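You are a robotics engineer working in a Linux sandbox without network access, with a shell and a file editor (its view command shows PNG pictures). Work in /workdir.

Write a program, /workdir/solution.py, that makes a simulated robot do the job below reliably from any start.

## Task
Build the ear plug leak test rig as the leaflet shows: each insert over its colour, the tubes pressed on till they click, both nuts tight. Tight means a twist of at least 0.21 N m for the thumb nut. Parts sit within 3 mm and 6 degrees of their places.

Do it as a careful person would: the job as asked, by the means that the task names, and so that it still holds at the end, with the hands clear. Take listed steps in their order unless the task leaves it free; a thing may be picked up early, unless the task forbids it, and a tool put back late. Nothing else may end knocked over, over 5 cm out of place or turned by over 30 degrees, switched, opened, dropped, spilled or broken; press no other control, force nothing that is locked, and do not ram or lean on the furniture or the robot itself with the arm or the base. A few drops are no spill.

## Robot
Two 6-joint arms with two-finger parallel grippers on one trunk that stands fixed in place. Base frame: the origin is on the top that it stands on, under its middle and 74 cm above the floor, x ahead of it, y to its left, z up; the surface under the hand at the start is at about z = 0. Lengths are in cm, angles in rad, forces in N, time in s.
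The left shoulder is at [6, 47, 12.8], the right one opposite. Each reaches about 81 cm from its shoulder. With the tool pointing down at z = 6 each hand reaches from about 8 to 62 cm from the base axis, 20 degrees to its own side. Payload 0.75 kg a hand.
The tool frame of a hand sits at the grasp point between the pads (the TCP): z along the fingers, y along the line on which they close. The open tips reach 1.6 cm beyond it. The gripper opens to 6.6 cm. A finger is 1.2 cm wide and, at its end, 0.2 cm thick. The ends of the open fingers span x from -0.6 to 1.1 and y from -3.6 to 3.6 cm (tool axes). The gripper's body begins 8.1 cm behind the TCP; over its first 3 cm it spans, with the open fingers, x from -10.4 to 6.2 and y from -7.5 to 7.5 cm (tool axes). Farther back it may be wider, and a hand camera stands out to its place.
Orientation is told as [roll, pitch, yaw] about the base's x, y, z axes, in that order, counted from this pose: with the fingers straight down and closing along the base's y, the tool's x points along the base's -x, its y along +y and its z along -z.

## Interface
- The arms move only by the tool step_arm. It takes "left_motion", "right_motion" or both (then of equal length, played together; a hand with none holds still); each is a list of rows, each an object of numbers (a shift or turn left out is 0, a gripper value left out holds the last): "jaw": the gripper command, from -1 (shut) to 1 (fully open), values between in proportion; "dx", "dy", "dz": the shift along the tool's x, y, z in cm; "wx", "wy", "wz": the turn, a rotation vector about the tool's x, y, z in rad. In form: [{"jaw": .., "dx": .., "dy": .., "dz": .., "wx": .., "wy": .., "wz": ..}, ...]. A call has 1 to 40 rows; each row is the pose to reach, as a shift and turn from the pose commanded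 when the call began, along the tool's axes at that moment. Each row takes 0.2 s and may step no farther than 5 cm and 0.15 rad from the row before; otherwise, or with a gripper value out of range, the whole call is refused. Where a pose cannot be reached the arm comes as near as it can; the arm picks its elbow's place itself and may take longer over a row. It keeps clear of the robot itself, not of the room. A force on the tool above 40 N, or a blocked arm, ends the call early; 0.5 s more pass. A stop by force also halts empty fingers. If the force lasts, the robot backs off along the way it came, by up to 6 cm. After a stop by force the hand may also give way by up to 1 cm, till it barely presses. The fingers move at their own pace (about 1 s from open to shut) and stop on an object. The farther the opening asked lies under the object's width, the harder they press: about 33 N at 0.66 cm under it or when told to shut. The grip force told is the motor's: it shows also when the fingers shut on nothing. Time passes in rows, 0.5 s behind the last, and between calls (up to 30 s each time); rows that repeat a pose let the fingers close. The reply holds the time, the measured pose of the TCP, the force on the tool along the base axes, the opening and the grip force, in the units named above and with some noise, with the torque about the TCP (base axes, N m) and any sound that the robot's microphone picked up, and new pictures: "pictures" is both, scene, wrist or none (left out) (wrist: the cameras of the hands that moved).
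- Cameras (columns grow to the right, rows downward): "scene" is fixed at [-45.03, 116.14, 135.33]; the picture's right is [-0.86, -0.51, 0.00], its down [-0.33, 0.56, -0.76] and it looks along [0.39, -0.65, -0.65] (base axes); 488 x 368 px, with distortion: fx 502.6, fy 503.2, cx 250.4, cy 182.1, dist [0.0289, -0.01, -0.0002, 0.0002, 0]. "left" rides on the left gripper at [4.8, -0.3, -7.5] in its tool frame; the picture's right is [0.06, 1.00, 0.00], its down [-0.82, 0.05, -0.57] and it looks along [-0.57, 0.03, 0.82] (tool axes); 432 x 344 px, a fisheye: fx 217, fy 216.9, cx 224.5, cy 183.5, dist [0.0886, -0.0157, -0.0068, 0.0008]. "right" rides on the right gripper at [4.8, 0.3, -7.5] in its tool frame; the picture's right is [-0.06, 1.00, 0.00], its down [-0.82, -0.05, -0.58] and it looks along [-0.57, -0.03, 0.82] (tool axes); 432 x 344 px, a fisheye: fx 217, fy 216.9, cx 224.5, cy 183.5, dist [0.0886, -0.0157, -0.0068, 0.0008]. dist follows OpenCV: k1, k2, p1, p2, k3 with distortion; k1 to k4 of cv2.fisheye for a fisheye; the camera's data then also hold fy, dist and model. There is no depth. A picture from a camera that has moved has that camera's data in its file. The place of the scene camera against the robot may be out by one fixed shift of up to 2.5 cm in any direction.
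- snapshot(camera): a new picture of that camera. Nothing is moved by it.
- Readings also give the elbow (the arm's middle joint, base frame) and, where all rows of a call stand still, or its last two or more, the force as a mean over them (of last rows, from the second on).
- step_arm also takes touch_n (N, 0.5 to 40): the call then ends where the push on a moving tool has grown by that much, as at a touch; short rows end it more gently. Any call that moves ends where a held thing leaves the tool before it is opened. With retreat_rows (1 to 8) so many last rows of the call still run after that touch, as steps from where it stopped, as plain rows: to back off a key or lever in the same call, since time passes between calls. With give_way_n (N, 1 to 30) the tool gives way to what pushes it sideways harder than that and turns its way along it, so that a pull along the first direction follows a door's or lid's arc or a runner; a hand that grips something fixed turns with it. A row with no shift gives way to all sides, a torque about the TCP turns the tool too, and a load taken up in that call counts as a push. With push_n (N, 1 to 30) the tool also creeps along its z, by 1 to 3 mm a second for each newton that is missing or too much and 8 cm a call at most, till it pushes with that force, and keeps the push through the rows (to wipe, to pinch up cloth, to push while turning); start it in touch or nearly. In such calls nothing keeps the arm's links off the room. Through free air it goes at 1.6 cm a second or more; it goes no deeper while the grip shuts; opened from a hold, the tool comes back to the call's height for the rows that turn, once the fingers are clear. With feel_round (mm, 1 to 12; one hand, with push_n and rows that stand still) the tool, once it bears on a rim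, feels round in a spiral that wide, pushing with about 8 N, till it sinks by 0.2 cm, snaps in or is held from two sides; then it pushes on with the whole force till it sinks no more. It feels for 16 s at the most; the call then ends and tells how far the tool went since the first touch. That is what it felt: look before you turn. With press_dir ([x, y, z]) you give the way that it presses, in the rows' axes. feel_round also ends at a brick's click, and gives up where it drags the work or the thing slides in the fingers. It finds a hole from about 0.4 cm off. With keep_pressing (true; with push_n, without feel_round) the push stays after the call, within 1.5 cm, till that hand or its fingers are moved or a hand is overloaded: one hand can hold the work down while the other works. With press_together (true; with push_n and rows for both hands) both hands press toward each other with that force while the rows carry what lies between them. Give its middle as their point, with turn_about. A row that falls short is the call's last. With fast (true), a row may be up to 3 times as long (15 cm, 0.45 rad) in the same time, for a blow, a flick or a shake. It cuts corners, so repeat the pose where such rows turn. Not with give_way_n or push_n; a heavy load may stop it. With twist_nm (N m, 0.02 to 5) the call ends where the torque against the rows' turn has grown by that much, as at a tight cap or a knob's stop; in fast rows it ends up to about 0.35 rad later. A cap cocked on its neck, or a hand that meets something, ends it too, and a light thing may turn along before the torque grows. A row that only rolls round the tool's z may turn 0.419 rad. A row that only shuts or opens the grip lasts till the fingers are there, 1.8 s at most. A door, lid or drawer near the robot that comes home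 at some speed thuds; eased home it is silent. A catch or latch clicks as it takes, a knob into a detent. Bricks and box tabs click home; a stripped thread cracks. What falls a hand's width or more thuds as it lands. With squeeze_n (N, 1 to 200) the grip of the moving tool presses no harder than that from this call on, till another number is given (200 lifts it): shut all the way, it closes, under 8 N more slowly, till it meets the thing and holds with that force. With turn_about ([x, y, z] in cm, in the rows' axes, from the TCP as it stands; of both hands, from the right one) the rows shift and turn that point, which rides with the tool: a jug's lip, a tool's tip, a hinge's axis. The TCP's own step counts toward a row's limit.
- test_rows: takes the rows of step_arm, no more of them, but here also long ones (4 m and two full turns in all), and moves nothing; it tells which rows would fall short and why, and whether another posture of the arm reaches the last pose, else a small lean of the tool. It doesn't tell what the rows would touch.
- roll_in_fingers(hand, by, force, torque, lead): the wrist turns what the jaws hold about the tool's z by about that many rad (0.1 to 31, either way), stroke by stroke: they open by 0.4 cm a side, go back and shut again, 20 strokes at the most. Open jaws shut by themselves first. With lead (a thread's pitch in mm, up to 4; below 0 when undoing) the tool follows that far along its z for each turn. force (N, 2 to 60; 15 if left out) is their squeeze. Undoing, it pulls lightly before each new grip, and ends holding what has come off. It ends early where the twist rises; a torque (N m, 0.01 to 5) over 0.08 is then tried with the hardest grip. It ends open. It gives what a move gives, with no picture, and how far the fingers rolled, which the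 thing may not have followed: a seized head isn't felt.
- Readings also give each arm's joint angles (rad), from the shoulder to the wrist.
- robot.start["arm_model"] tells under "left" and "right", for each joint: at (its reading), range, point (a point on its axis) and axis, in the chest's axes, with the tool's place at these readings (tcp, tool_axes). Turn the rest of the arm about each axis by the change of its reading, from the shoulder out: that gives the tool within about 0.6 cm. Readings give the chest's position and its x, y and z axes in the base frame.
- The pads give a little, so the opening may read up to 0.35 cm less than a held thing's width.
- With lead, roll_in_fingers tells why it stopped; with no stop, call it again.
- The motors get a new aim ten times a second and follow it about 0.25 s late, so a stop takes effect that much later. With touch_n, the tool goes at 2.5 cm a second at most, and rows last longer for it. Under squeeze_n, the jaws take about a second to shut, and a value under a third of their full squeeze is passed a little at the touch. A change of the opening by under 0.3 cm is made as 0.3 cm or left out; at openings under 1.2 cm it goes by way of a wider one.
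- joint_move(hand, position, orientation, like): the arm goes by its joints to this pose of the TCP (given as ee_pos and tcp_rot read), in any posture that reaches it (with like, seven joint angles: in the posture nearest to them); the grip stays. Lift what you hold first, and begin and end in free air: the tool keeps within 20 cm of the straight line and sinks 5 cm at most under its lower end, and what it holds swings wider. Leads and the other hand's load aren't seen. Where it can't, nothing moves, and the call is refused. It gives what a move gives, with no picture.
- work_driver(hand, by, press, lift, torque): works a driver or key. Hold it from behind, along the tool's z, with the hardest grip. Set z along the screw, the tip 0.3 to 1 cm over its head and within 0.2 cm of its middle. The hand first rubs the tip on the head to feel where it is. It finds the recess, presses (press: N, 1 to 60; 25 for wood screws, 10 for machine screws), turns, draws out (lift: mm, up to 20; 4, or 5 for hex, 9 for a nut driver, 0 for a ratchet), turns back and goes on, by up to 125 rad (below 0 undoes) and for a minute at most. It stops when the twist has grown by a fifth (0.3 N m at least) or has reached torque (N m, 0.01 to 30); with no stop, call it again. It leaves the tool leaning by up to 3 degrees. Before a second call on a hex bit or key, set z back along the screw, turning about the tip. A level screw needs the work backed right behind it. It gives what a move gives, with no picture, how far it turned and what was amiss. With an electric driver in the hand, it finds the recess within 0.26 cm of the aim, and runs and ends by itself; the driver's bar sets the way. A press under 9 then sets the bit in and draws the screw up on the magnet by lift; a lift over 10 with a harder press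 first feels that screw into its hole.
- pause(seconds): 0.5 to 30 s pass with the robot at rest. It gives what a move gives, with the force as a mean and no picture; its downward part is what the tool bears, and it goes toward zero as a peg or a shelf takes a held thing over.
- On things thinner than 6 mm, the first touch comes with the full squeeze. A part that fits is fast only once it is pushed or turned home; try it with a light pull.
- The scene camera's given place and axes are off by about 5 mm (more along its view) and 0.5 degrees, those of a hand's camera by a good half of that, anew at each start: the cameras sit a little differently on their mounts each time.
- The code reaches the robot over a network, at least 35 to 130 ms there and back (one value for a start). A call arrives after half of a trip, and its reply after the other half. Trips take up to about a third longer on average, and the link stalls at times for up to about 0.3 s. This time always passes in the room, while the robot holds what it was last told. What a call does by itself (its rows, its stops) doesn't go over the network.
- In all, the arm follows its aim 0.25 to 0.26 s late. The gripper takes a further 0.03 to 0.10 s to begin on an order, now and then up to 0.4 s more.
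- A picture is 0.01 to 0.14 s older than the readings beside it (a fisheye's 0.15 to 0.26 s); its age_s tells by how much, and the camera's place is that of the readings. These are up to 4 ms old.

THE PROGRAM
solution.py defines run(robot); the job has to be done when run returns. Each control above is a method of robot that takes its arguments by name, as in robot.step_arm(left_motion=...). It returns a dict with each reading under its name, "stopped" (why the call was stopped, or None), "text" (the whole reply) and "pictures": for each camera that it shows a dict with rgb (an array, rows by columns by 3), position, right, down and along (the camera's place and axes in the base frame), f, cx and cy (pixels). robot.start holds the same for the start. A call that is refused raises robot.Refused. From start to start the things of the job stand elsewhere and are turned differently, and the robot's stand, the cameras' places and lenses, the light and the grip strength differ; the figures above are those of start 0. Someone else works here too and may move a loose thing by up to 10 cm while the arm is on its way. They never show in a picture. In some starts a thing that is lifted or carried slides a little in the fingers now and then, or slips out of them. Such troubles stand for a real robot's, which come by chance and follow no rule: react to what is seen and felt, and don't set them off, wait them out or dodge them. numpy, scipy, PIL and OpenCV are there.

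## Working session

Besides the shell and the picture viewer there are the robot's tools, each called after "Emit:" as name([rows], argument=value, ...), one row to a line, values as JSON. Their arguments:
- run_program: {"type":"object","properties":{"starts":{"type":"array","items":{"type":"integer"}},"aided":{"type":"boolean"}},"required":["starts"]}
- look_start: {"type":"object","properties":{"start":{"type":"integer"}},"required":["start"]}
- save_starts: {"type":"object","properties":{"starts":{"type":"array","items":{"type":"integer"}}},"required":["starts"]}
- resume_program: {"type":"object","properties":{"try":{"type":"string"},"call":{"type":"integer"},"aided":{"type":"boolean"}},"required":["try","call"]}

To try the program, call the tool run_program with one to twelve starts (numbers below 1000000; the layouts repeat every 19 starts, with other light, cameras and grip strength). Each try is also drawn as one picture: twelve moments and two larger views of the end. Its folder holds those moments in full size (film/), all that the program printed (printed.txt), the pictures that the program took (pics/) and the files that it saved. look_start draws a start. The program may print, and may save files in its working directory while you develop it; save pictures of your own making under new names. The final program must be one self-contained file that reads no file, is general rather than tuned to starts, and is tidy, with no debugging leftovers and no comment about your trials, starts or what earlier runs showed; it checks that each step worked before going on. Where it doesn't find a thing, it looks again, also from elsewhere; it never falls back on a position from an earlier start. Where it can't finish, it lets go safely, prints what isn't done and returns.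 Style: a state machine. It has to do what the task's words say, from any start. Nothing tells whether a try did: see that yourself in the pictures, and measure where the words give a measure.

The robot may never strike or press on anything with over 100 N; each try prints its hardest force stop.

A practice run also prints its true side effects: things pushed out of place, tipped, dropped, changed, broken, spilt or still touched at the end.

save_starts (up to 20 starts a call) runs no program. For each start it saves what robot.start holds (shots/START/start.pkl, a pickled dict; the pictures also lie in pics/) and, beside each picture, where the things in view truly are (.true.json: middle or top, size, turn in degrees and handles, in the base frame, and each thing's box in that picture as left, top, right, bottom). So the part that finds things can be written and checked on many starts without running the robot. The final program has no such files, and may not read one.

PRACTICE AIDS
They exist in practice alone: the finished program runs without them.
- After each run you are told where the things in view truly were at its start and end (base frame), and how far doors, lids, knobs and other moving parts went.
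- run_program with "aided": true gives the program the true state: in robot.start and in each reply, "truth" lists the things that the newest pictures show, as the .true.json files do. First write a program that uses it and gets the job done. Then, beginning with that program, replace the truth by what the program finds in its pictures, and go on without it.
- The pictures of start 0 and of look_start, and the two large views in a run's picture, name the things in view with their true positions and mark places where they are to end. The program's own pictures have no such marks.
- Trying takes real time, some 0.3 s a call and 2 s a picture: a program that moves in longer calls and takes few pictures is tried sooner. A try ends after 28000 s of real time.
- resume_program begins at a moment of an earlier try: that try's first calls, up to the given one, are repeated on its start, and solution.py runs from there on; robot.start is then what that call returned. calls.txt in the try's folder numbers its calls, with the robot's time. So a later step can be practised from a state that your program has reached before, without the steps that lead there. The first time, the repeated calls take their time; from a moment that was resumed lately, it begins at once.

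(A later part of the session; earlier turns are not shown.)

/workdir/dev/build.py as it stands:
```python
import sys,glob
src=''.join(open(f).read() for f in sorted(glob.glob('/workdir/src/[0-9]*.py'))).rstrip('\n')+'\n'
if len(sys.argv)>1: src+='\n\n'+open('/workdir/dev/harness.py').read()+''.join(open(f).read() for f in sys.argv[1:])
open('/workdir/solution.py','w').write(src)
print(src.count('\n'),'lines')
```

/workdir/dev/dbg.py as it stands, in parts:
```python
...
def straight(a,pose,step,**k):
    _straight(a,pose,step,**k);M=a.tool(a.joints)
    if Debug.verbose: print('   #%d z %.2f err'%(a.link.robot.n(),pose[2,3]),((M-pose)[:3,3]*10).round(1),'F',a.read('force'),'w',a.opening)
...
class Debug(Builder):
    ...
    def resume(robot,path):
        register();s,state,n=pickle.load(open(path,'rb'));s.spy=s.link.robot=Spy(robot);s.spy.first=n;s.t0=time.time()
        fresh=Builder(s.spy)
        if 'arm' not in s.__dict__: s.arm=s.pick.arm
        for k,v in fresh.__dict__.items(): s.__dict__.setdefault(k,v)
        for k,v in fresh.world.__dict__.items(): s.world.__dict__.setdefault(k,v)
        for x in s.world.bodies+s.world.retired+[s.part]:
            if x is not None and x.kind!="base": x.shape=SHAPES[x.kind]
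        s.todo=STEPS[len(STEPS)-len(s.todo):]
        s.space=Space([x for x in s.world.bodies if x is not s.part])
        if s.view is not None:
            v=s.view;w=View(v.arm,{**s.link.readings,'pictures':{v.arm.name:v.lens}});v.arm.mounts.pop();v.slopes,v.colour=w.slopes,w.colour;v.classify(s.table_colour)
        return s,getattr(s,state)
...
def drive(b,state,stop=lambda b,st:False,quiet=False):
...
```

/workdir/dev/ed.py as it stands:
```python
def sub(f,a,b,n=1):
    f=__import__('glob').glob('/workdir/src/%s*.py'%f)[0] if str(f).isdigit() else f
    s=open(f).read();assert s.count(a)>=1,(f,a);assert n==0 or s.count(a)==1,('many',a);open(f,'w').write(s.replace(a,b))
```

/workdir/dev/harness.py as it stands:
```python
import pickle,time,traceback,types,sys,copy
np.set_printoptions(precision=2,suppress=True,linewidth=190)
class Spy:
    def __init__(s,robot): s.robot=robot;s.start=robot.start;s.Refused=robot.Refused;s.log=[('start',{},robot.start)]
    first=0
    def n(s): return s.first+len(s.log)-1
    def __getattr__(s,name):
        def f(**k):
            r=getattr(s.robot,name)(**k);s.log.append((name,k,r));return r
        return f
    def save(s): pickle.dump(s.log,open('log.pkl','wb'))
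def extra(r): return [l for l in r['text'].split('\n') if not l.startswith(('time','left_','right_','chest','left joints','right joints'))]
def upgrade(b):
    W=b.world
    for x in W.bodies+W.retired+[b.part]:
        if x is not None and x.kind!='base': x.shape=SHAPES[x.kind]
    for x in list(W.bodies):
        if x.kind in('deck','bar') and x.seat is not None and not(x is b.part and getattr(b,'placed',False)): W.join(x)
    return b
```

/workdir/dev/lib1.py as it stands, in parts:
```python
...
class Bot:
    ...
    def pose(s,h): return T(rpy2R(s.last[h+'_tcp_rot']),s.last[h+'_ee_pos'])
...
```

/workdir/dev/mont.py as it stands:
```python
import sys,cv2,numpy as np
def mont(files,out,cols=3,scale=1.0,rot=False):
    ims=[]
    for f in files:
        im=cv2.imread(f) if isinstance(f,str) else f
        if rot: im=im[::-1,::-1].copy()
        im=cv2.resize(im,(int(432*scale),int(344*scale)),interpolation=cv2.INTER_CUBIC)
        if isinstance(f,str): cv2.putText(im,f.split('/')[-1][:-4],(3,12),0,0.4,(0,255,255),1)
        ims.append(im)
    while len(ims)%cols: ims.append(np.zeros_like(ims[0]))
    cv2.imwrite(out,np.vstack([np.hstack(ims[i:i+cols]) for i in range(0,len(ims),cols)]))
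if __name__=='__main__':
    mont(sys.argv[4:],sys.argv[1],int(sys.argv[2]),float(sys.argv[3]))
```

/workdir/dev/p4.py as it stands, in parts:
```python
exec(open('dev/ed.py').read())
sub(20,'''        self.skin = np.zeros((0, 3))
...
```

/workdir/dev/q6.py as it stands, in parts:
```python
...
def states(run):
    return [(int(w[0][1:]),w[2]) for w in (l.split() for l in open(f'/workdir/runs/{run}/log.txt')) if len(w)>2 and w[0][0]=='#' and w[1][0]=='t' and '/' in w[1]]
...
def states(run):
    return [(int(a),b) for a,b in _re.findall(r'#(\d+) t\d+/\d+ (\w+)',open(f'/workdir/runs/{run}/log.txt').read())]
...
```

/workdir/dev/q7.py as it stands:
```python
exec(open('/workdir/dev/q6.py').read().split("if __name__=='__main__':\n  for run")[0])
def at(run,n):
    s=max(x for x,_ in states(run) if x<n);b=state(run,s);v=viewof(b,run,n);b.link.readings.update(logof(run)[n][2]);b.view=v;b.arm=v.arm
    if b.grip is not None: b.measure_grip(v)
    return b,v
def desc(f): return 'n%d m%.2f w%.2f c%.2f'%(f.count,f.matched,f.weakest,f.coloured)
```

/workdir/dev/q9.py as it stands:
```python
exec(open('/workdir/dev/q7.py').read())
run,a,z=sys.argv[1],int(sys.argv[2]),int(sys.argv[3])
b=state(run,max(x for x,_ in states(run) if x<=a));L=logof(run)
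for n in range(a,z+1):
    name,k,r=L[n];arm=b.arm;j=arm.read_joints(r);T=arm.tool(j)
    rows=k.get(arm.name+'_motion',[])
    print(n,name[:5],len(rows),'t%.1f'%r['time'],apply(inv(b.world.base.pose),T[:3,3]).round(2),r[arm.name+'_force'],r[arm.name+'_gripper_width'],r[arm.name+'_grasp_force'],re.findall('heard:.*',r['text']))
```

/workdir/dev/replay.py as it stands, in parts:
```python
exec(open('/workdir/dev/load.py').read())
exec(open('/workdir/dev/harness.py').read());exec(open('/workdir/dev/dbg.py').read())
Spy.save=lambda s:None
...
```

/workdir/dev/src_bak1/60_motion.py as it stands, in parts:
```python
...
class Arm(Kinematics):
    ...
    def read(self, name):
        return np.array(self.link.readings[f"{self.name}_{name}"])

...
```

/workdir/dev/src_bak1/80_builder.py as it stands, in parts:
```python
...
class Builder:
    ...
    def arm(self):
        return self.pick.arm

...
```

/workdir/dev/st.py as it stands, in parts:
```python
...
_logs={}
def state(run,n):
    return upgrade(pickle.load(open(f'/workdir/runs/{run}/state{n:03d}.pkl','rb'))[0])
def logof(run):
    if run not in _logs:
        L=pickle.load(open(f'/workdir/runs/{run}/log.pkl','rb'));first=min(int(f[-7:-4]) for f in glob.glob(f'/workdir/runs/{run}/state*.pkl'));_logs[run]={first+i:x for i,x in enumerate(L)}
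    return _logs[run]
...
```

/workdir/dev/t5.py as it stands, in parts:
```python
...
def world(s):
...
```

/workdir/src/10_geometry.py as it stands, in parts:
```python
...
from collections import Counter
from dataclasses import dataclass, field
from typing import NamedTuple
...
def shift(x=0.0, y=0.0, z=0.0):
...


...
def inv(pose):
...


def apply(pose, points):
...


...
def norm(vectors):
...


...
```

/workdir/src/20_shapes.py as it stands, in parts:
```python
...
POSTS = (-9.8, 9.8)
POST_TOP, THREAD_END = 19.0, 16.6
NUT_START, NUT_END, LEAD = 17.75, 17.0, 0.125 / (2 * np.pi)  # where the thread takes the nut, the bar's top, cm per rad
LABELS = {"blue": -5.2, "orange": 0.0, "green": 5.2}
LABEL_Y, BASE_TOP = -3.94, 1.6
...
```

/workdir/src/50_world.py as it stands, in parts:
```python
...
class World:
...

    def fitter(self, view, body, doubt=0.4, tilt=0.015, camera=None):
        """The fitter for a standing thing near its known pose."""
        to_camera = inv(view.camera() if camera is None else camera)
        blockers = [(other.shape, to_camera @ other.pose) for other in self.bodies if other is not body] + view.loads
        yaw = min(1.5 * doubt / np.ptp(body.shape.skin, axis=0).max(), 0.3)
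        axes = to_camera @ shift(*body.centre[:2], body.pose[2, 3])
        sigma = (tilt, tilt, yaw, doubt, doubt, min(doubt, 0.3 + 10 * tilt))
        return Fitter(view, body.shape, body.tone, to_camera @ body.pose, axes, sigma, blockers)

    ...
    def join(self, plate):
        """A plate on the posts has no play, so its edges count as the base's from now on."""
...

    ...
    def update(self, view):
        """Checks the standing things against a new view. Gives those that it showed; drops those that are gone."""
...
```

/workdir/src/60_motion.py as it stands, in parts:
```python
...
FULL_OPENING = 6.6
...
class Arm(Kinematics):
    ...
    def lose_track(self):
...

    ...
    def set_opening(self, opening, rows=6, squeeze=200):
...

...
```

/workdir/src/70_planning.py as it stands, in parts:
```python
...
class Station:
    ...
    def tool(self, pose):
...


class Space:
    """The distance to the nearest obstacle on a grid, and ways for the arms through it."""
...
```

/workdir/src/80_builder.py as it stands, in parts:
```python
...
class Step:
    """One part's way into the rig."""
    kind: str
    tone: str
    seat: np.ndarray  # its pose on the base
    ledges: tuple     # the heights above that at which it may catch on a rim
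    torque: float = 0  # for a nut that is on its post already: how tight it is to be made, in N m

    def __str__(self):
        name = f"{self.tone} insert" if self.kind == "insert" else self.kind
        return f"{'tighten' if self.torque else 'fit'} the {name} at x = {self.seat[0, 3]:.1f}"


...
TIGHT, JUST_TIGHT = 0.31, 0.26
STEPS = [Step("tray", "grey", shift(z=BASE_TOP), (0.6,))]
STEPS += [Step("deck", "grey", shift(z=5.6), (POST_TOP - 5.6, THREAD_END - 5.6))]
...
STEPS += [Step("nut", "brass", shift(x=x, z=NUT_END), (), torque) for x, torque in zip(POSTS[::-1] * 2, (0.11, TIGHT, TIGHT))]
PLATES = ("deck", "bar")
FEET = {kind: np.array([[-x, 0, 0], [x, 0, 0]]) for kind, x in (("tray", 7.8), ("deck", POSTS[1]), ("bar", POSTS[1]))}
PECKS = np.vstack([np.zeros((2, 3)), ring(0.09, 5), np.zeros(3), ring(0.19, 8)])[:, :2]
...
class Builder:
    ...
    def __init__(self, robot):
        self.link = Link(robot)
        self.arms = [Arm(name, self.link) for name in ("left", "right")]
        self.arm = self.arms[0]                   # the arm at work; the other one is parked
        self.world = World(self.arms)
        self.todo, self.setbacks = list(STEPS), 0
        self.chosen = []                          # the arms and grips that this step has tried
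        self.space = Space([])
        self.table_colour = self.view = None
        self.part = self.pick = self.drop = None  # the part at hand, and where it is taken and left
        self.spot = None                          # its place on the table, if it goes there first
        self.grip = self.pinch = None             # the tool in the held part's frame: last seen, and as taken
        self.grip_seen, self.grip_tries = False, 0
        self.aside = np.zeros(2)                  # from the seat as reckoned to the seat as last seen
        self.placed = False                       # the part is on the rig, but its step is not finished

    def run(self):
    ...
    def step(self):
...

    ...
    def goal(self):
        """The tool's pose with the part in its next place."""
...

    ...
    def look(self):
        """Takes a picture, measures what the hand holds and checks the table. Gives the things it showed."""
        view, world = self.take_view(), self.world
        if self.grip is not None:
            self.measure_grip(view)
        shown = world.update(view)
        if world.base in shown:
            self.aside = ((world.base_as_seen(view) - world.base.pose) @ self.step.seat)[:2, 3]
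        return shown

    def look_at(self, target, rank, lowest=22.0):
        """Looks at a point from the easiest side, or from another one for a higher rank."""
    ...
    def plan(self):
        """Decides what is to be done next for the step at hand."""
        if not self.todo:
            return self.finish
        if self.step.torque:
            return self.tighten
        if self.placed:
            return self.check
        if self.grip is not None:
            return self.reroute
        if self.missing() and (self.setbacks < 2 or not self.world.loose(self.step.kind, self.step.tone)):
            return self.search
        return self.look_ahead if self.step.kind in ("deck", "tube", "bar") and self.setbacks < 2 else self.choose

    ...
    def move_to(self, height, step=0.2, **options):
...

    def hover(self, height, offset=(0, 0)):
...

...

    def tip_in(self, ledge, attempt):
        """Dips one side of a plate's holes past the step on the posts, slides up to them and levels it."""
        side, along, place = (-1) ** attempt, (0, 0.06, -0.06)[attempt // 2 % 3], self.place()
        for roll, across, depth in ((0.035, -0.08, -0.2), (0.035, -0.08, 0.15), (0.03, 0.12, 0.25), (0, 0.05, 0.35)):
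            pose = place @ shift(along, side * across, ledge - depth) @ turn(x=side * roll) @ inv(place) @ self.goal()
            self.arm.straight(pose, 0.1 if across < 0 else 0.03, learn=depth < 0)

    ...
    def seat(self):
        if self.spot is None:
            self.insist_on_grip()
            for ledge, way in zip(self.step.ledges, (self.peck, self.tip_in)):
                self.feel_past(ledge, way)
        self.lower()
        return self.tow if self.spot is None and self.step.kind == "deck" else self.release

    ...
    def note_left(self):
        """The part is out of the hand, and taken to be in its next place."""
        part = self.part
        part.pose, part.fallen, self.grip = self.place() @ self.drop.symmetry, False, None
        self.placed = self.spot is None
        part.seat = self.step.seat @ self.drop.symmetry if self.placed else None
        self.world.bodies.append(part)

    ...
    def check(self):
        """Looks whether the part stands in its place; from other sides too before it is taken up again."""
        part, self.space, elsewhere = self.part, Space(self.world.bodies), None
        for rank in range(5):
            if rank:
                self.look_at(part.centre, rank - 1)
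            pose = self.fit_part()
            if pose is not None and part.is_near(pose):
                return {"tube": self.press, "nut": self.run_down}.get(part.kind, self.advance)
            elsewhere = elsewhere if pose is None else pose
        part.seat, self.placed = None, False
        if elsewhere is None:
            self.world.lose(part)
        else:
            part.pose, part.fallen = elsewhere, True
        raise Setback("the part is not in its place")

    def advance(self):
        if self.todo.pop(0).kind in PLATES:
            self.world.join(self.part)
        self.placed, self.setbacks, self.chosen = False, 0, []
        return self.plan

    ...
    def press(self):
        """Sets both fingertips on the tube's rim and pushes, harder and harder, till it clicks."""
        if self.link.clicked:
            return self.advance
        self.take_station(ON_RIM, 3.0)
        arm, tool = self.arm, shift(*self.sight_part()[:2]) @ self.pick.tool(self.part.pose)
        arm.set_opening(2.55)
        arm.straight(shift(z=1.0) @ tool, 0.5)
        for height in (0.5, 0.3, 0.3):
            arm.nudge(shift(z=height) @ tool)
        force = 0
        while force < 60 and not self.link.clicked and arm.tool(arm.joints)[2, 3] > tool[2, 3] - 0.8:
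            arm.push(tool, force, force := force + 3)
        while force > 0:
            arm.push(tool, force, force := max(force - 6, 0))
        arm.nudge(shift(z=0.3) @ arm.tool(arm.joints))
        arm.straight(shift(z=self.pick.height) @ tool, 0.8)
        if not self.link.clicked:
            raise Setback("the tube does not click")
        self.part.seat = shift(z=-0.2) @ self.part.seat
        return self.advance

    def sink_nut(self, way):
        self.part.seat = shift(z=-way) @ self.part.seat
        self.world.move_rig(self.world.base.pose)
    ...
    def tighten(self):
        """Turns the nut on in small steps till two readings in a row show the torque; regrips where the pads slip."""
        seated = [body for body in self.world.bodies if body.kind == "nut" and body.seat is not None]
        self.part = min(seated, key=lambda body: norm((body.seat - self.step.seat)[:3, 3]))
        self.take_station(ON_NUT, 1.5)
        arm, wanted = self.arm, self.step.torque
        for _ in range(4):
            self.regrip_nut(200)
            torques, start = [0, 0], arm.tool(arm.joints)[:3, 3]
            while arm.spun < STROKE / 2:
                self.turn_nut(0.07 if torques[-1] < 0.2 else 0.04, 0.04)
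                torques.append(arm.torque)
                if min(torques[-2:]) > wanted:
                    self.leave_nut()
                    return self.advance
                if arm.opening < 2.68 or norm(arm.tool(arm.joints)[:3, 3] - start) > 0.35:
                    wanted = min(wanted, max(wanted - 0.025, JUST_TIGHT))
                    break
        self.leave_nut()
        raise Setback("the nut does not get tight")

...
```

Emit:
resume_program(try="053_start57", call=328, aided=true)

```text
start 57: the program ran to its end; ended at 1010 s after 156 calls; force stops 0; side effects: leak tube0 is still touched; picture: runs/056_start57/film.png
truly, at the start (base frame, cm): leak rig base middle [32.3, -1.0, 9.5], turned -80.0 degrees; drip tray middle [17.8, 3.5, 1.3], turned -78.0 degrees; deck plate middle [35.0, 16.0, 0.5], turned 0.0 degrees; canal insert middle [6.1, -7.5, 2.2], turned -169.0 degrees; canal insert middle [27.0, -17.4, 2.2], turned -14.0 degrees; canal insert middle [36.4, 26.8, 2.2], turned -58.0 degrees; clamp bar middle [41.6, -35.2, 0.6], turned 74.0 degrees; water tube middle [45.5, 7.4, 1.5], turned 37.0 degrees; water tube middle [45.1, -2.0, 1.5], turned -97.0 degrees; water tube middle [17.5, -37.2, 1.5], turned 165.0 degrees; thumb nut middle [29.2, 24.5, 0.8], turned 117.0 degrees; thumb nut middle [12.8, 17.3, 0.8], turned -146.0 degrees; teal swim shirt middle [33.3, 62.0, 3.0], its own corners (two of the hem, then the upper outer ends) [[25.6, 64.1, 0.2], [32.2, 59.1, 0.5], [32.1, 53.4, 0.1], [27.8, 70.9, 0.1]], the middle of its top edge [43.2, 59.5, 0.9], 18% lying open
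truly, at the end (base frame, cm): leak rig base middle [32.3, -1.1, 9.5], turned -80.0 degrees; drip tray middle [32.2, -1.2, 2.9], turned -79.0 degrees; deck plate middle [32.3, -1.1, 6.1], turned 100.0 degrees; canal insert middle [31.4, 4.1, 7.8], turned 164.0 degrees; canal insert middle [32.4, -1.1, 7.8], turned -2.0 degrees; canal insert middle [33.3, -6.2, 7.8], turned -72.0 degrees; clamp bar middle [41.6, -35.2, 0.6], turned 74.0 degrees; water tube middle [32.2, -1.0, 13.3], turned -64.0 degrees; water tube middle [45.1, -2.0, 1.5], turned -97.0 degrees; water tube middle [31.4, 4.1, 11.8], turned -135.0 degrees; thumb nut middle [29.2, 24.5, 0.8], turned 117.0 degrees; thumb nut middle [12.8, 17.3, 0.8], turned -146.0 degrees; leak rig leaflet middle [60.4, -4.0, 13.3], turned -90.0 degrees
0 [ 1. -2. 15.] [ 1. -1. 10.] F [-2. -7. 12.] 3.04 13.0 [164, 0, -72]
1 [ 1.  1. 13.] [0. 0. 3.] F [ 0. -3.  2.] 3.04 12.4 [164, 0, -72]
2 [-0.  1. 13.] [-1.  1.  4.] F [-1. -3.  2.] 3.04 12.4 [164, 0, -72]
3 [-1.  1. 12.] [-1.  1.  3.] F [ 0. -2.  2.] 3.04 12.3 [164, 0, -72]
4 [-1. -0. 13.] [-1. -0.  4.] F [ 1. -2.  2.] 3.04 12.4 [164, 0, -72]
5 [-1. -1. 13.] [-1. -1.  5.] F [-1. -2.  2.] 3.04 12.5 [164, -1, -72]
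6 [-0. -0. 12.] [-0. -2.  5.] F [-0. -3.  2.] 3.04 12.5 [164, -1, -72]
7 [ 1. -0. 12.] [ 1. -0.  4.] F [ 0. -3.  2.] 3.04 12.5 [164, -1, -72]
8 [ 2. -0. 13.] [ 1. -0.  9.] F [-2.  4.  5.] 3.04 12.9 [164, -1, -72]
9 [ 1.  1. 13.] [1. 0. 5.] F [ 0. -3.  2.] 3.04 12.5 [164, -1, -72]
10 [ 0.  1. 13.] [-1.  1.  5.] F [ 0. -3.  3.] 3.04 12.5 [164, -1, -72]
11 [-1.  1. 12.] [-1.  1.  4.] F [ 0. -4.  2.] 3.04 12.4 [164, -1, -72]
12 [-1.  0. 13.] [-1.  1.  4.] F [ 0. -3.  2.] 3.04 12.5 [164, -1, -72]
13 [-1. -1. 12.] [-1. -1.  5.] F [-0. -2.  2.] 3.04 12.5 [164, -1, -72]
14 [-0. -1. 13.] [ 0. -1.  5.] F [-0. -3.  2.] 3.04 12.4 [164, -1, -72]
15 [ 1. -2. 13.] [ 1. -1.  6.] F [-0. -2.  2.] 3.04 12.7 [164, -1, -72]
16 [ 3.  0. 13.] [ 1. -1.  7.] F [-0. -2.  2.] 3.04 12.6 [164, -1, -72]
17 [ 1.  1. 12.] [ 2.  2. 10.] F [-2. -4. 13.] 3.04 13.0 [164, -1, -72]
18 [ 0.  2. 13.] [ 0.  1. 10.] F [-2. -6. 12.] 3.04 13.0 [164, -1, -72]
19 [-2.  2. 13.] [-1.  1. 10.] F [-1. -1.  6.] 3.04 13.0 [164, 0, -72]
20 [-2. -0. 12.] [-3. -1.  9.] F [-1. -5.  8.] 3.04 13.0 [164, 0, -72]
21 [-1. -2. 12.] [-1. -2. 10.] F [-2. -5.  7.] 3.04 13.0 [164, -1, -72]
22 [ 0. -2. 13.] [ 0. -2. 10.] F [-2. -6. 10.] 3.04 13.0 [164, -1, -72]
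23 [ 1. -2. 13.] [ 2. -3. 10.] F [-1. -4.  8.] 3.04 13.0 [164, -1, -72]
```

```bash
cd /workdir; cat > dev/seg.sh <<'EOF'
#!/bin/sh
awk -v a=$2 -v z=$3 '{s=$1; sub(/#/,"",s); if ($1 ~ /^#/ && s+0>0) n=s+0; if (n>=a && n<=z) print}' /workdir/runs/$1/log.txt | sed 's/ fit the .*//; s/Setback ([^)]*)//' | cut -c1-${4:-150}
EOF
chmod +x dev/seg.sh; dev/seg.sh 053_start60 556 690 | head -40; echo; dev/seg.sh 053_start65 510 575 | head -24
```

```text
#562 t1348/1539 plan
#562 t1348/1539 choose
    left [13.67 26.47  0.71] cost 1.9 1.9 tilt -45 h 5.5 3.75 
#562 t1348/1542 approach
   #566 look n
#566 t1365/1553 grasp
   #574 look 
#574 t1384/1567 carry
   #576 look B base d -4.3 -1.5 1.5
#576 t1392/1576 arrive
   #578 look l miss [[0.23, -1.13, 3.24]] Fz 3.0
#578 t1398/1582 seat
   #589 look l grip d [ 0.1 -1.1  0.   0.  -0.1  0. ] miss [[-0.05, -1.59, 1.19]] Fz -1.9
   #600 look l miss [[0.25, -1.16, 1.31]] Fz 1.8
   #610 look l miss [[0.61, -0.95, 1.3]] Fz 1.7
   #621 look l miss [[0.9, -0.0, 1.28]] Fz 2.0
   #628 look l miss [[-0.87, 0.01, 1.25]] Fz -0.1
   #638 look l miss [[-0.89, -2.0, 1.06]] Fz 2.9
   #649 look l miss [[-0.69, -1.76, 0.79]] Fz 0.3
   #651 look l miss [[-2.56, -1.43, 0.82]] Fz -3.7
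   #654 look l miss [[-1.96, -1.47, 0.7]] Fz -1.8
   #657 look l miss [[-1.95, -1.2, 0.7]] Fz -3.2
SETBACK : the part is blocked
#658 t1490/1745 recover
   #660 look l miss [[-0.24, -0.65, 3.36]] Fz 2.8
#660 t1495/1754 plan
#660 t1495/1754 reroute
    left [13.69 26.47  0.71] cost 1.9 1.1 tilt -44 h 5.5 3.75 
#660 t1495/1755 carry
   #662 look B base d -0.8 -1.3 -0.9
#662 t1502/1762 arrive
   #664 look Bl base d 0.9 -0.4 -0.1 miss [[1.83, 1.36, 3.79]] Fz 3.2
#664 t1508/1768 seat
   #673 look l miss [[0.28, -1.0, 1.0]] Fz 0.5
#674 t1522/1789 release
   #681 look l
#681 t1533/1801 plan
#681 t1533/1801 check
#681 t1533/1802 run_down
   #686 look B base d -1.1 -1.6 -0.9

   #510 look Bn grip d [ 0.2 -0.1 -0.2 -1.2  0.9 -0.2]
#510 t1231/1372 carry
   #512 look Bln base d -0.0 -0.4 0.1 miss [[0.96, 0.1, 3.69]] Fz -5.8
#512 t1238/1380 arrive
   #514 look Bln miss [[-0.35, 0.12, 3.78]] Fz 3.4
#514 t1242/1385 seat
   #524 look Bln miss [[-0.23, 0.5, 1.23]] Fz 0.0
   #531 look Bln miss [[0.16, -0.04, 1.22]] Fz 0.9
   #537 look Bln miss [[0.99, -0.37, 0.83]] Fz -0.3
   #539 look Bln miss [[1.83, -0.11, 0.65]] Fz -6.5
   #542 look Bln miss [[2.0, -0.03, 0.62]] Fz 0.2
   #545 look Bln miss [[1.29, -0.19, 0.67]] Fz -4.3
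SETBACK : the part is blocked
#546 t1288/1471 recover
   #548 look Bln miss [[-1.22, -0.44, 3.44]] Fz -2.3
#548 t1292/1478 plan
#548 t1292/1478 reroute
    left [9.56 6.11 0.71] cost 1.0 1.2 tilt -0 h 5.5 3.75 
#548 t1292/1479 carry
   #550 look Bln miss [[-2.09, -0.99, 3.73]] Fz 3.1
#550 t1299/1486 arrive
   #552 look Bln miss [[-0.67, -1.28, 3.54]] Fz -3.5
#552 t1302/1490 seat
   #564 look Bln miss [[0.16, 0.26, 1.0]] Fz -3.1
```

```bash
cd /workdir; grep -A12 "tighten tighten" runs/053_start74/log.txt | grep -v look | cut -c1-260 | head -14; grep "look" runs/053_start74/log.txt | tail -5 | cut -c1-330; cd runs/053_start74; ls film; python ../../dev/mont.py ../../dev/m.png 2 1.3 $(ls v*.jpg | tail -2)
```

```text
#702 t1652/1840 tighten tighten the nut at x = 9.8
0.09 0.10 0.09 0.10 0.13 0.12 #721 t1691/1884 advance tighten the nut at x = 9.8
#721 t1691/1884 plan tighten the nut at x = -9.8
#721 t1691/1884 tighten tighten the nut at x = -9.8
0.21 0.24 0.23 0.25 0.23 0.23 0.22 0.22 0.24 0.21 0.28 0.29 0.25 0.25 0.26 0.22 0.21 0.26 0.21 0.23 0.28 0.23 0.25 0.27 0.24 0.30 0.25 0.28 0.26 0.25 0.27 0.28 0.28 0.28 0.28 0.26 0.30 0.27 0.28 0.29 0.31 0.32 0.29 0.29 0.27 0.31 0.30 0.28 0.28 0.29 0.30 0.50 
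#790 t1787/2054 plan tighten the nut at x = 9.8
#790 t1787/2054 tighten tighten the nut at x = 9.8
0.00 0.14 0.35 0.38 #806 t1826/2099 advance tighten the nut at x = 9.8
#806 t1826/2099 plan 
#806 t1826/2099 finish 
0.03    #683 look 
0.05    #690 look B base d 0.4 0.3 -0.0
   #706 look B base d 0.4 0.1 -0.1
   #727 look Bl base d 0.3 0.3 -0.0
   #795 look B
00_0s.png
01_53s.png
02_89s.png
03_185s.png
04_288s.png
05_402s.png
06_639s.png
07_843s.png
08_1043s.png
09_1295s.png
10_1513s.png
11_1837s.png
```

View /workdir/runs/053_start74/film.png

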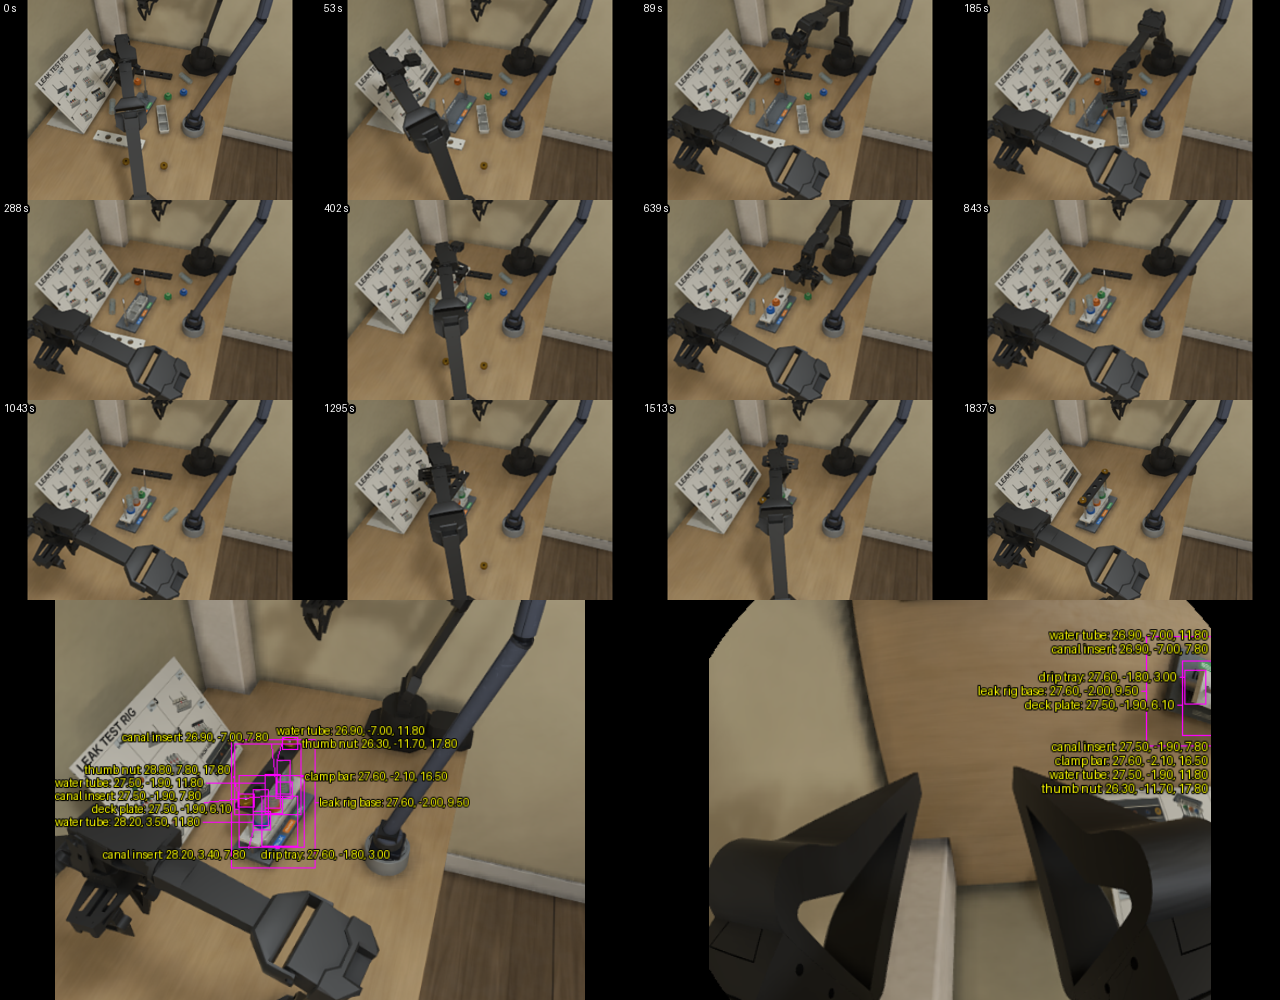

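```bash
cd /workdir; sed -n 12,40p dev/q6.py; python dev/q6.py 053_start74 053_start73 053_start60 | cut -c1-250; ls runs/053_start74 | grep -v -e '^v[0-9]' -e '^state'
```

```text
        b=state(run,s);o=[];ang=0;prev=None
        if nm=='tighten': b.part=min([x for x in b.world.bodies if x.kind=='nut'],key=lambda x:norm((x.seat-b.step.seat)[:3,3]))
        for n in range(s+1,e+1):
            r=L[n][2];arm=[a for a in b.arms if a.name+'_motion' in L[n][1] or L[n][1].get('hand')==a.name][0];b.arm=arm;b.link.readings.update(r)
            if prev is not None and arm.squeezing and prev[1]: d=arm.spun-prev[0];ang+=d;b.sink_nut(LEAD*d)
            prev=arm.spun,arm.squeezing
            if r.get('pictures') and nm=='run_down':
                b.view=viewof(b,run,n);b.world.update(b.view);p=b.fit_part(0.3)
                o.append('--' if p is None else '%.0f'%((p[2,3]-b.part.pose[2,3])*100))
        print(run[-2:],nm[:3],b.step.seat[0,3],'%.1f rad'%ang,' '.join(o))
        if run.endswith('40') and s>660: break
    _logs.clear()
calls.txt
film
film.png
log.pkl
log.txt
pics
printed.txt
solution.pyTraceback (most recent call last):
  File "/workdir/dev/q6.py", line 19, in <module>
    b.view=viewof(b,run,n);b.world.update(b.view);p=b.fit_part(0.3)
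                                                    ~~~~~~~~~~^^^^^
TypeError: Builder.fit_part() takes 1 positional argument but 2 were given
```

```bash
cd /workdir; cat > dev/q11.py <<'EOF'
exec(open('/workdir/dev/q6.py').read().split("if __name__=='__main__':\n  for run")[0])
import glob
for run in [r.split('/')[-1] for p in sys.argv[1:] for r in sorted(glob.glob('/workdir/runs/'+p+'*'))]:
    S=states(run);L=logof(run);o=[]
    for (s,nm),(e,_) in zip(S,S[1:]):
        if nm not in('run_down','tighten'): continue
        b=state(run,s);ang=0;prev=None;T=[]
        for n in range(s+1,e+1):
            r=L[n][2];arm=[a for a in b.arms if a.name+'_motion' in L[n][1] or L[n][1].get('hand')==a.name][0];b.link.readings.update(r)
            if prev is not None and arm.squeezing and prev[1] and arm.spun-prev[0]>0.02: ang+=arm.spun-prev[0];T.append(arm.torque)
            prev=arm.spun,arm.squeezing
        o.append('%s%+.0f %.1f (%.2f..%.2f)'%(nm[0],b.step.seat[0,3],ang,T[0] if T else 0,min(T[-2:]) if T else 0))
    print(run[-2:],' | '.join(o));_logs.clear()
EOF
python dev/q11.py 053; python dev/q9.py 053_start74 776 792 | head -0; python - <<'EOF'
exec(open('/workdir/dev/q7.py').read())
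L=logof('053_start74');b=state('053_start74',721)
for n in list(range(728,736))+list(range(776,791)):
    r=L[n][2];arm=[a for a in b.arms if a.name+'_motion' in L[n][1] or L[n][1].get('hand')==a.name][0];b.link.readings.update(r)
    print(n,arm.name[0],apply(inv(b.world.base.pose),arm.tool(arm.joints)[:3,3]).round(2),'%.2f %.2f'%(arm.spun,arm.torque),arm.opening,r[arm.name+'_force'])
EOF
```

```text
57 
60 r-10 34.9 (0.05..0.04) | r+10 34.9 (0.04..0.08) | t+10 3.1 (0.11..0.63) | t-10 3.8 (0.17..0.39) | t+10 0.1 (0.41..0.41)
64 r-10 34.9 (0.02..0.01) | r+10 34.9 (0.04..0.02) | t+10 3.4 (0.07..0.11) | t-10 3.9 (0.07..0.29) | t+10 0.1 (0.31..0.31)
65 r-10 34.9 (0.06..0.03) | r+10 34.9 (-0.01..0.04) | t+10 4.0 (0.03..0.14) | t-10 4.6 (0.06..0.33) | t+10 0.2 (0.20..0.38)
67 r-10 34.9 (0.03..-0.01) | r+10 34.9 (0.04..0.03) | t+10 3.5 (0.03..0.13) | t-10 3.9 (0.06..0.29) | t+10 0.3 (0.20..0.39)
68 r-10 34.9 (0.06..0.03) | r+10 34.9 (0.02..0.02) | t+10 3.4 (0.02..0.11) | t-10 4.8 (0.06..0.33) | t+10 0.2 (0.11..0.34)
69 r-10 34.9 (0.06..-0.01) | r+10 34.9 (0.05..0.01) | t+10 4.4 (0.02..0.15) | t-10 4.5 (0.05..0.33) | t+10 0.1 (0.41..0.40)
70 r-10 34.9 (0.06..0.03) | r+10 34.9 (0.04..0.03) | t+10 3.3 (0.05..0.12) | t-10 4.5 (0.05..0.33) | t+10 0.1 (0.27..0.34)
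71 r-10 34.9 (0.07..0.02) | r+10 34.9 (0.06..0.03) | t+10 4.4 (0.05..0.11) | t-10 5.0 (0.09..0.32) | t+10 0.1 (0.52..0.47)
73 r-10 34.9 (0.04..0.03) | r+10 35.0 (0.03..0.04) | t+10 3.3 (0.03..0.11) | t-10 4.7 (0.06..0.39) | t+10 0.1 (0.16..0.40)
74 r-10 34.9 (0.06..0.05) | r+10 34.9 (0.03..0.05) | t+10 0.4 (0.09..0.12) | t-10 2.1 (0.21..0.46) | t+10 0.2 (0.00..0.35)
75 r-10 34.9 (0.06..0.03) | r+10 34.9 (0.01..0.02) | t+10 4.2 (-0.01..0.12) | t-10 3.5 (0.02..0.32) | t+10 0.3 (0.24..0.34)
728 l [-9.89 -0.05 19.28] -2.49 0.01 4.5 [2.6, -4.8, 0.5]
729 l [-9.84 -0.01 19.2 ] -2.49 0.01 4.5 [-5.0, 8.4, -3.4]
730 l [-9.79  0.02 19.13] -2.50 -0.01 4.5 [3.1, -4.9, 3.0]
731 l [-9.84  0.02 19.12] -2.50 0.02 4.5 [0.1, -1.0, -2.0]
732 l [-9.91  0.01 19.13] -2.50 0.04 2.82 [-1.8, 3.0, -2.7]
733 l [-9.89  0.03 19.13] -2.44 0.21 2.82 [0.0, -0.5, 0.0]
734 l [-9.89  0.03 19.13] -2.41 0.24 2.82 [-1.0, -0.3, 0.5]
735 l [-9.89  0.03 19.13] -2.37 0.23 2.82 [-0.9, 2.4, -2.2]
776 l [-9.78  0.11 19.09] -0.74 0.29 2.82 [3.4, -5.0, -1.2]
777 l [-9.78  0.11 19.08] -0.69 0.27 2.82 [4.8, -7.9, 4.1]
778 l [-9.76  0.12 19.08] -0.65 0.31 2.82 [4.7, -8.1, 0.0]
779 l [-9.76  0.12 19.08] -0.61 0.30 2.82 [4.7, -8.2, 1.1]
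780 l [-9.77  0.11 19.09] -0.58 0.28 2.82 [4.7, -7.6, 0.4]
781 l [-9.77  0.09 19.1 ] -0.53 0.28 2.82 [1.4, -2.8, -2.3]
782 l [-9.76  0.1  19.1 ] -0.49 0.29 2.82 [5.7, -8.0, 2.0]
783 l [-9.75  0.1  19.09] -0.46 0.30 2.82 [3.4, -7.0, 0.3]
784 l [-9.76  0.09 19.1 ] -0.43 0.50 2.82 [2.6, -7.0, -0.1]
785 l [-9.78 -0.01 19.1 ] -0.38 0.46 2.85 [1.3, -1.2, 0.0]
786 l [-9.78 -0.   19.1 ] -0.38 0.04 2.85 [1.0, -1.2, -0.1]
787 l [-9.88 -0.05 19.13] -0.38 -0.02 3.07 [-1.4, 2.7, -3.4]
788 l [-9.82 -0.02 19.14] -0.38 -0.04 3.35 [0.7, -2.0, 0.3]
789 l [-9.77 -0.06 19.15] -0.38 -0.02 3.75 [2.0, -2.7, 1.0]
790 l [-9.84 -0.13 22.08] -0.39 0.02 3.75 [-4.0, 8.3, -4.4]Exception ignored on flushing sys.stdout:
BrokenPipeError: [Errno 32] Broken pipe
```

```bash
cd /workdir; sed -n 1,25p src/10_geometry.py | grep -n import; cat > /tmp/e.py <<'EOF'
exec(open('dev/ed.py').read())
sub(80,'''    """One part's way into the rig."""
    kind: str''','''    """One part's way into the rig."""
    verb: str
    kind: str''')
sub(80,'''f"{'tighten' if self.torque else 'fit'} the {name}''','''f"{self.verb} the {name}''')
a=open('src/80_builder.py').read();i=a.index('STEPS = [Step("tray"');j=a.index('PLATES = (')
sub(80,a[i:j],'''INSERTS = [Step("fit", "insert", colour, shift(x=x, z=5.6), (1.0,)) for colour, x in LABELS.items()]
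TUBES = [Step("fit", "tube", "grey", shift(x=x, z=8.0), (0.9,)) for x in LABELS.values()]
STEPS = [Step("fit", "tray", "grey", shift(z=BASE_TOP), (0.6,)),
         Step("fit", "deck", "grey", shift(z=5.6), (POST_TOP - 5.6, THREAD_END - 5.6)),
         *INSERTS,
         # A jolt may throw a bare insert out of its hole, so each is checked again before its tube goes on.
         *(step for insert, tube in zip(INSERTS, TUBES) for step in (replace(insert, verb="check"), tube)),
         Step("fit", "bar", "grey", shift(z=15.8), (POST_TOP - 15.8, THREAD_END - 15.8)),
         *(Step("fit", "nut", "brass", shift(x=x, z=NUT_START), (POST_TOP - NUT_START,)) for x in POSTS),
         *(Step("tighten", "nut", "brass", shift(x=x, z=NUT_END), (), torque)
           for x, torque in zip(POSTS[::-1] * 2, (0.11, TIGHT, TIGHT)))]
''')
sub(10,'from dataclasses import dataclass, field','from dataclasses import dataclass, field, replace')
sub(80,'''        self.placed = False                       # the part is on the rig, but its step is not finished
''','')
sub(80,'''        if self.step.torque:
            return self.tighten
        if self.placed:
            return self.check
        if self.grip is not None:
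            return self.reroute
''','''        if self.grip is not None:
            return self.reroute
        if seated := self.world.seated(self.step.kind, self.step.seat):
            self.part = seated
            return self.tighten if self.step.torque else self.check
''')
sub(50,'''    def fitter(self, view, body,''','''    def seated(self, kind, seat):
        """The part of this kind that stands at the seat, or None."""
        return next((body for body in self.bodies
                     if body.kind == kind and body.seat is not None and norm((body.seat - seat)[:2, 3]) < 1), None)

    def fitter(self, view, body,''')
sub(80,'''        self.placed = self.spot is None
        part.seat = self.step.seat @ self.drop.symmetry if self.placed else None
''','''        part.seat = self.step.seat @ self.drop.symmetry if self.spot is None else None
''')
sub(80,'part.seat, self.placed = None, False','part.seat = None')
sub(80,'self.placed, self.setbacks, self.chosen = False, 0, []','self.setbacks, self.chosen = 0, []')
sub(80,'''        seated = [body for body in self.world.bodies if body.kind == "nut" and body.seat is not None]
        self.part = min(seated, key=lambda body: norm((body.seat - self.step.seat)[:3, 3]))
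''','')
sub(80,'''    def tip_in(self, ledge, attempt):''','''    def ease_on(self, ledge, attempt):
        """The same as a peck, but in one slow move, which does not jolt the loose inserts."""
        if attempt:
            self.move_to(ledge + 0.5)
        self.hover(ledge + 0.4, PECKS[attempt])
        self.arm.straight(shift(*PECKS[attempt], ledge - 0.45) @ self.goal(), 0.1, learn=False)

    def tip_in(self, ledge, attempt):''')
sub(80,'''            for ledge, way in zip(self.step.ledges, (self.peck, self.tip_in)):''',
'''            ways = [self.ease_on] if self.part.kind in ("insert", "tube") else [self.peck, self.tip_in]
            for ledge, way in zip(self.step.ledges, ways):''')
sub(80,'''        self.part.seat = shift(z=-0.2) @ self.part.seat
        return self.advance
''','''        self.part.seat = shift(z=-0.2) @ self.part.seat
        arm.set_opening(FULL_OPENING, 3)
        self.look()
        return self.advance
''')
s=open('dev/dbg.py').read()
s=s.replace("        s.todo=STEPS[len(STEPS)-len(s.todo):]\n","        s.todo=STEPS[len(STEPS)-len(s.todo):] if not s.todo or 'verb' in s.todo[0].__dict__ else STEPS[STEPS.index([t for t in STEPS if t.verb!='check'][-len(s.todo)]):]\n")
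open('dev/dbg.py','w').write(s)
EOF
python /tmp/e.py; grep -n "placed" src/*.py; cat > dev/x9.py <<'EOF'
def run(robot):
    for k in range(3):
        r=robot.snapshot(camera='scene');T=r['truth']['things'] if isinstance(r['truth'],dict) else r['truth']
        print([(t['name'][-5:],t['centre'][2],t['tilt'],t.get('foot_top_z')) for t in T if 'shirt' not in t['name'] and 'leaflet' not in t['name']]);robot.pause(seconds=1.3)
    b,st=Debug.resume(robot,'/workdir/runs/053_start74/state806.pkl');b.arm.lose_track();b.link.readings.update(robot.pause(seconds=1))
    b.space=Space(b.world.bodies)
    for rank in range(3): b.look_at(b.world.base.pose[:3,3]+(0,0,8),rank,lowest=20)
EOF
python dev/build.py dev/dbg.py dev/x9.py; tail -3 runs/053_start74/calls.txt
```

```text
7:import copy
8:import itertools
9:import re
10:from collections import Counter
11:from dataclasses import dataclass, field
12:from typing import NamedTuple
14:import cv2
15:import numpy as np
16:from scipy.ndimage import map_coordinates
17:from scipy.sparse.csgraph import dijkstra
18:from scipy.spatial.transform import Rotation
2220 lines
806 1825.7 s step_arm
807 1834.4 s step_arm
808 1836.8 s step_arm
```

Emit:
resume_program(try="053_start74", call=806, aided=true)

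```text
start 74: the program crashed; ended at 1846 s after 11 calls; force stops 0; side effects: none; picture: runs/057_start74/film.png
truly, at the start (base frame, cm): leak rig base middle [27.7, -1.9, 9.5], turned -96.0 degrees; drip tray middle [14.6, -0.6, 1.3], turned -67.0 degrees; deck plate middle [29.4, 15.5, 0.5], turned 2.0 degrees; canal insert middle [9.6, -20.1, 2.2], turned -12.0 degrees; canal insert middle [34.7, -20.9, 2.2], turned -36.0 degrees; canal insert middle [16.3, -15.1, 2.2], turned 6.0 degrees; clamp bar middle [30.0, -30.3, 0.6], turned 3.0 degrees; water tube middle [42.1, -21.6, 1.5], turned 160.0 degrees; water tube middle [11.2, -31.0, 1.5], turned 55.0 degrees; water tube middle [40.1, -1.0, 1.5], turned 23.0 degrees; thumb nut middle [22.2, 24.8, 0.8], turned -154.0 degrees; thumb nut middle [6.9, 22.2, 0.8], turned 124.0 degrees; leak rig leaflet middle [55.4, -4.0, 13.3], turned -90.0 degrees
truly, at the end (base frame, cm): leak rig base middle [27.6, -2.0, 9.5], turned -97.0 degrees; drip tray middle [27.6, -1.8, 3.0], turned -97.0 degrees; deck plate middle [27.5, -1.9, 6.1], turned -97.0 degrees; canal insert middle [28.2, 3.4, 7.8], turned -108.0 degrees; canal insert middle [27.5, -1.9, 7.8], turned 3.0 degrees; canal insert middle [26.9, -7.0, 7.8], turned -9.0 degrees; clamp bar middle [27.6, -2.1, 16.5], turned 83.0 degrees; water tube middle [27.5, -1.9, 11.8], turned 54.0 degrees; water tube middle [28.2, 3.5, 11.8], turned 26.0 degrees; water tube middle [26.9, -7.0, 11.8], turned 7.0 degrees; thumb nut middle [28.8, 7.8, 17.8], turned -139.0 degrees; thumb nut middle [26.3, -11.7, 17.8], turned -23.0 degrees; leak rig leaflet middle [55.4, -4.0, 13.3], turned -90.0 degrees; teal swim shirt middle [28.3, 62.0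, 3.0], its own corners (two of the hem, then the upper outer ends) [[20.6, 64.1, 0.2], [27.2, 59.1, 0.5], [27.1, 53.4, 0.1], [22.8, 70.9, 0.1]], the middle of its top edge [38.2, 59.5, 0.9], 18% lying open
[(' base', 9.5, 0, [0.0, 19.0]), (' tray', 3.0, 0, [1.6, 4.3]), ('plate', 6.1, 0, [5.6, 6.6]), ('nsert', 7.8, 0, [5.6, 10.0]), ('nsert', 7.8, 0, [5.6, 10.0]), ('nsert', 7.8, 0, [5.6, 10.0]), ('p bar', 16.5, 0, [15.8, 17.1]), (' tube', 11.8, 180, [7.8, 15.8]), (' tube', 11.8, 178, [7.7, 15.9]), (' tube', 11.8, 180, [7.8, 15.8]), ('b nut', 17.8, 0, [17.0, 18.5]), ('b nut', 17.8, 0, [17.1, 18.6])]
[(' base', 9.5, 0, [0.0, 19.0]), (' tray', 3.0, 0, [1.6, 4.3]), ('plate', 6.1, 0, [5.6, 6.6]), ('nsert', 7.8, 0, [5.6, 10.0]), ('nsert', 7.8, 0, [5.6, 10.0]), ('nsert', 7.8, 0, [5.6, 10.0]), ('p bar', 16.5, 0, [15.8, 17.1]), (' tube', 11.8, 180, [7.8, 15.8]), (' tube', 11.8, 178, [7.7, 15.9]), (' tube', 11.8, 180, [7.8, 15.8]), ('b nut', 17.8, 0, [17.0, 18.5]), ('b nut', 17.8, 0, [17.1, 18.6])]
[(' base', 9.5, 0, [0.0, 19.0]), (' tray', 3.0, 0, [1.6, 4.3]), ('plate', 6.1, 0, [5.6, 6.6]), ('nsert', 7.8, 0, [5.6, 10.0]), ('nsert', 7.8, 0, [5.6, 10.0]), ('nsert', 7.8, 0, [5.6, 10.0]), ('p bar', 16.5, 0, [15.8, 17.1]), (' tube', 11.8, 180, [7.8, 15.8]), (' tube', 11.8, 178, [7.7, 15.9]), (' tube', 11.8, 180, [7.8, 15.8]), ('b nut', 17.8, 0, [17.0, 18.5]), ('b nut', 17.8, 0, [17.1, 18.6])]
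Traceback (most recent call last):
  File "solution.py", line 2220, in run
    for rank in range(3): b.look_at(b.world.base.pose[:3,3]+(0,0,8),rank,lowest=20)
                          ~~~~~~~~~^^^^^^^^^^^^^^^^^^^^^^^^^^^^^^^^^^^^^^^^^^^^^^^^
  File "solution.py", line 1555, in look_at
    return self.look()
           ~~~~~~~~~^^
  File "solution.py", line 2177, in look
    try: shown=super().look()
               ~~~~~~~~~~~~^^
  File "solution.py", line 1540, in look
    self.aside = ((world.base_as_seen(view) - world.base.pose) @ self.step.seat)[:2, 3]
                                                                 ^^^^^^^^^
  File "solution.py", line 1487, in step
    return self.todo[0]
           ~~~~~~~~~^^^
IndexError: list index out of range
```

```bash
cd /workdir; cat > /tmp/e.py <<'EOF'
exec(open('dev/ed.py').read())
sub(80,'''        if world.base in shown:
            self.aside''','''        if world.base in shown and self.todo:
            self.aside''')
EOF
python /tmp/e.py; cat > dev/x9.py <<'EOF'
def run(robot):
    b,st=Debug.resume(robot,'/workdir/runs/053_start57/state360.pkl');print(st.__name__,[str(s) for s in b.todo[:3]])
    drive(b,st,lambda b,st:b.step.kind=='bar',quiet=True)
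EOF
python dev/build.py dev/dbg.py dev/x9.py
```

```text
2216 lines
```

Emit:
resume_program(try="053_start57", call=360)

```text
start 57: the program ran to its end; ended at 1460 s after 210 calls; force stops 0; side effects: none; picture: runs/058_start57/film.png
truly, at the start (base frame, cm): leak rig base middle [32.3, -1.0, 9.5], turned -80.0 degrees; drip tray middle [17.8, 3.5, 1.3], turned -78.0 degrees; deck plate middle [35.0, 16.0, 0.5], turned 0.0 degrees; canal insert middle [6.1, -7.5, 2.2], turned -169.0 degrees; canal insert middle [27.0, -17.4, 2.2], turned -14.0 degrees; canal insert middle [36.4, 26.8, 2.2], turned -58.0 degrees; clamp bar middle [41.6, -35.2, 0.6], turned 74.0 degrees; water tube middle [45.5, 7.4, 1.5], turned 37.0 degrees; water tube middle [45.1, -2.0, 1.5], turned -97.0 degrees; water tube middle [17.5, -37.2, 1.5], turned 165.0 degrees; thumb nut middle [29.2, 24.5, 0.8], turned 117.0 degrees; thumb nut middle [12.8, 17.3, 0.8], turned -146.0 degrees; teal swim shirt middle [33.3, 62.0, 3.0], its own corners (two of the hem, then the upper outer ends) [[25.6, 64.1, 0.2], [32.2, 59.1, 0.5], [32.1, 53.4, 0.1], [27.8, 70.9, 0.1]], the middle of its top edge [43.2, 59.5, 0.9], 18% lying open
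truly, at the end (base frame, cm): leak rig base middle [32.3, -1.0, 9.5], turned -79.0 degrees; drip tray middle [32.2, -1.2, 2.9], turned -79.0 degrees; deck plate middle [32.3, -1.1, 6.1], turned 101.0 degrees; canal insert middle [31.4, 4.1, 7.8], turned 150.0 degrees; canal insert middle [32.3, -1.1, 7.8], turned 3.0 degrees; canal insert middle [33.2, -6.1, 7.8], turned -175.0 degrees; clamp bar middle [41.6, -35.2, 0.6], turned 74.0 degrees; water tube middle [32.3, -1.1, 11.8], turned -64.0 degrees; water tube middle [33.2, -6.1, 11.8], turned -169.0 degrees; water tube middle [31.4, 4.1, 11.8], turned -149.0 degrees; thumb nut middle [29.2, 24.5, 0.8], turned 117.0 degrees; thumb nut middle [12.8, 17.3, 0.8], turned -146.0 degrees; leak rig leaflet middle [60.4, -4.0, 13.3], turned -90.0 degrees; teal swim shirt middle [33.3, 62.0, 3.0], its own corners (two of the hem, then the upper outer ends) [[25.6, 64.1, 0.2], [32.2, 59.1, 0.5], [32.1, 53.4, 0.1], [27.8, 70.9, 0.1]], the middle of its top edge [43.2, 59.5, 0.9], 18% lying open
press ['fit the tube at x = 0.0', 'check the green insert at x = 5.2', 'fit the tube at x = 5.2']
left 6 real 492 s
#396 check insert: the part is not in its place
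#471 approach tube: the part is not where it was
```

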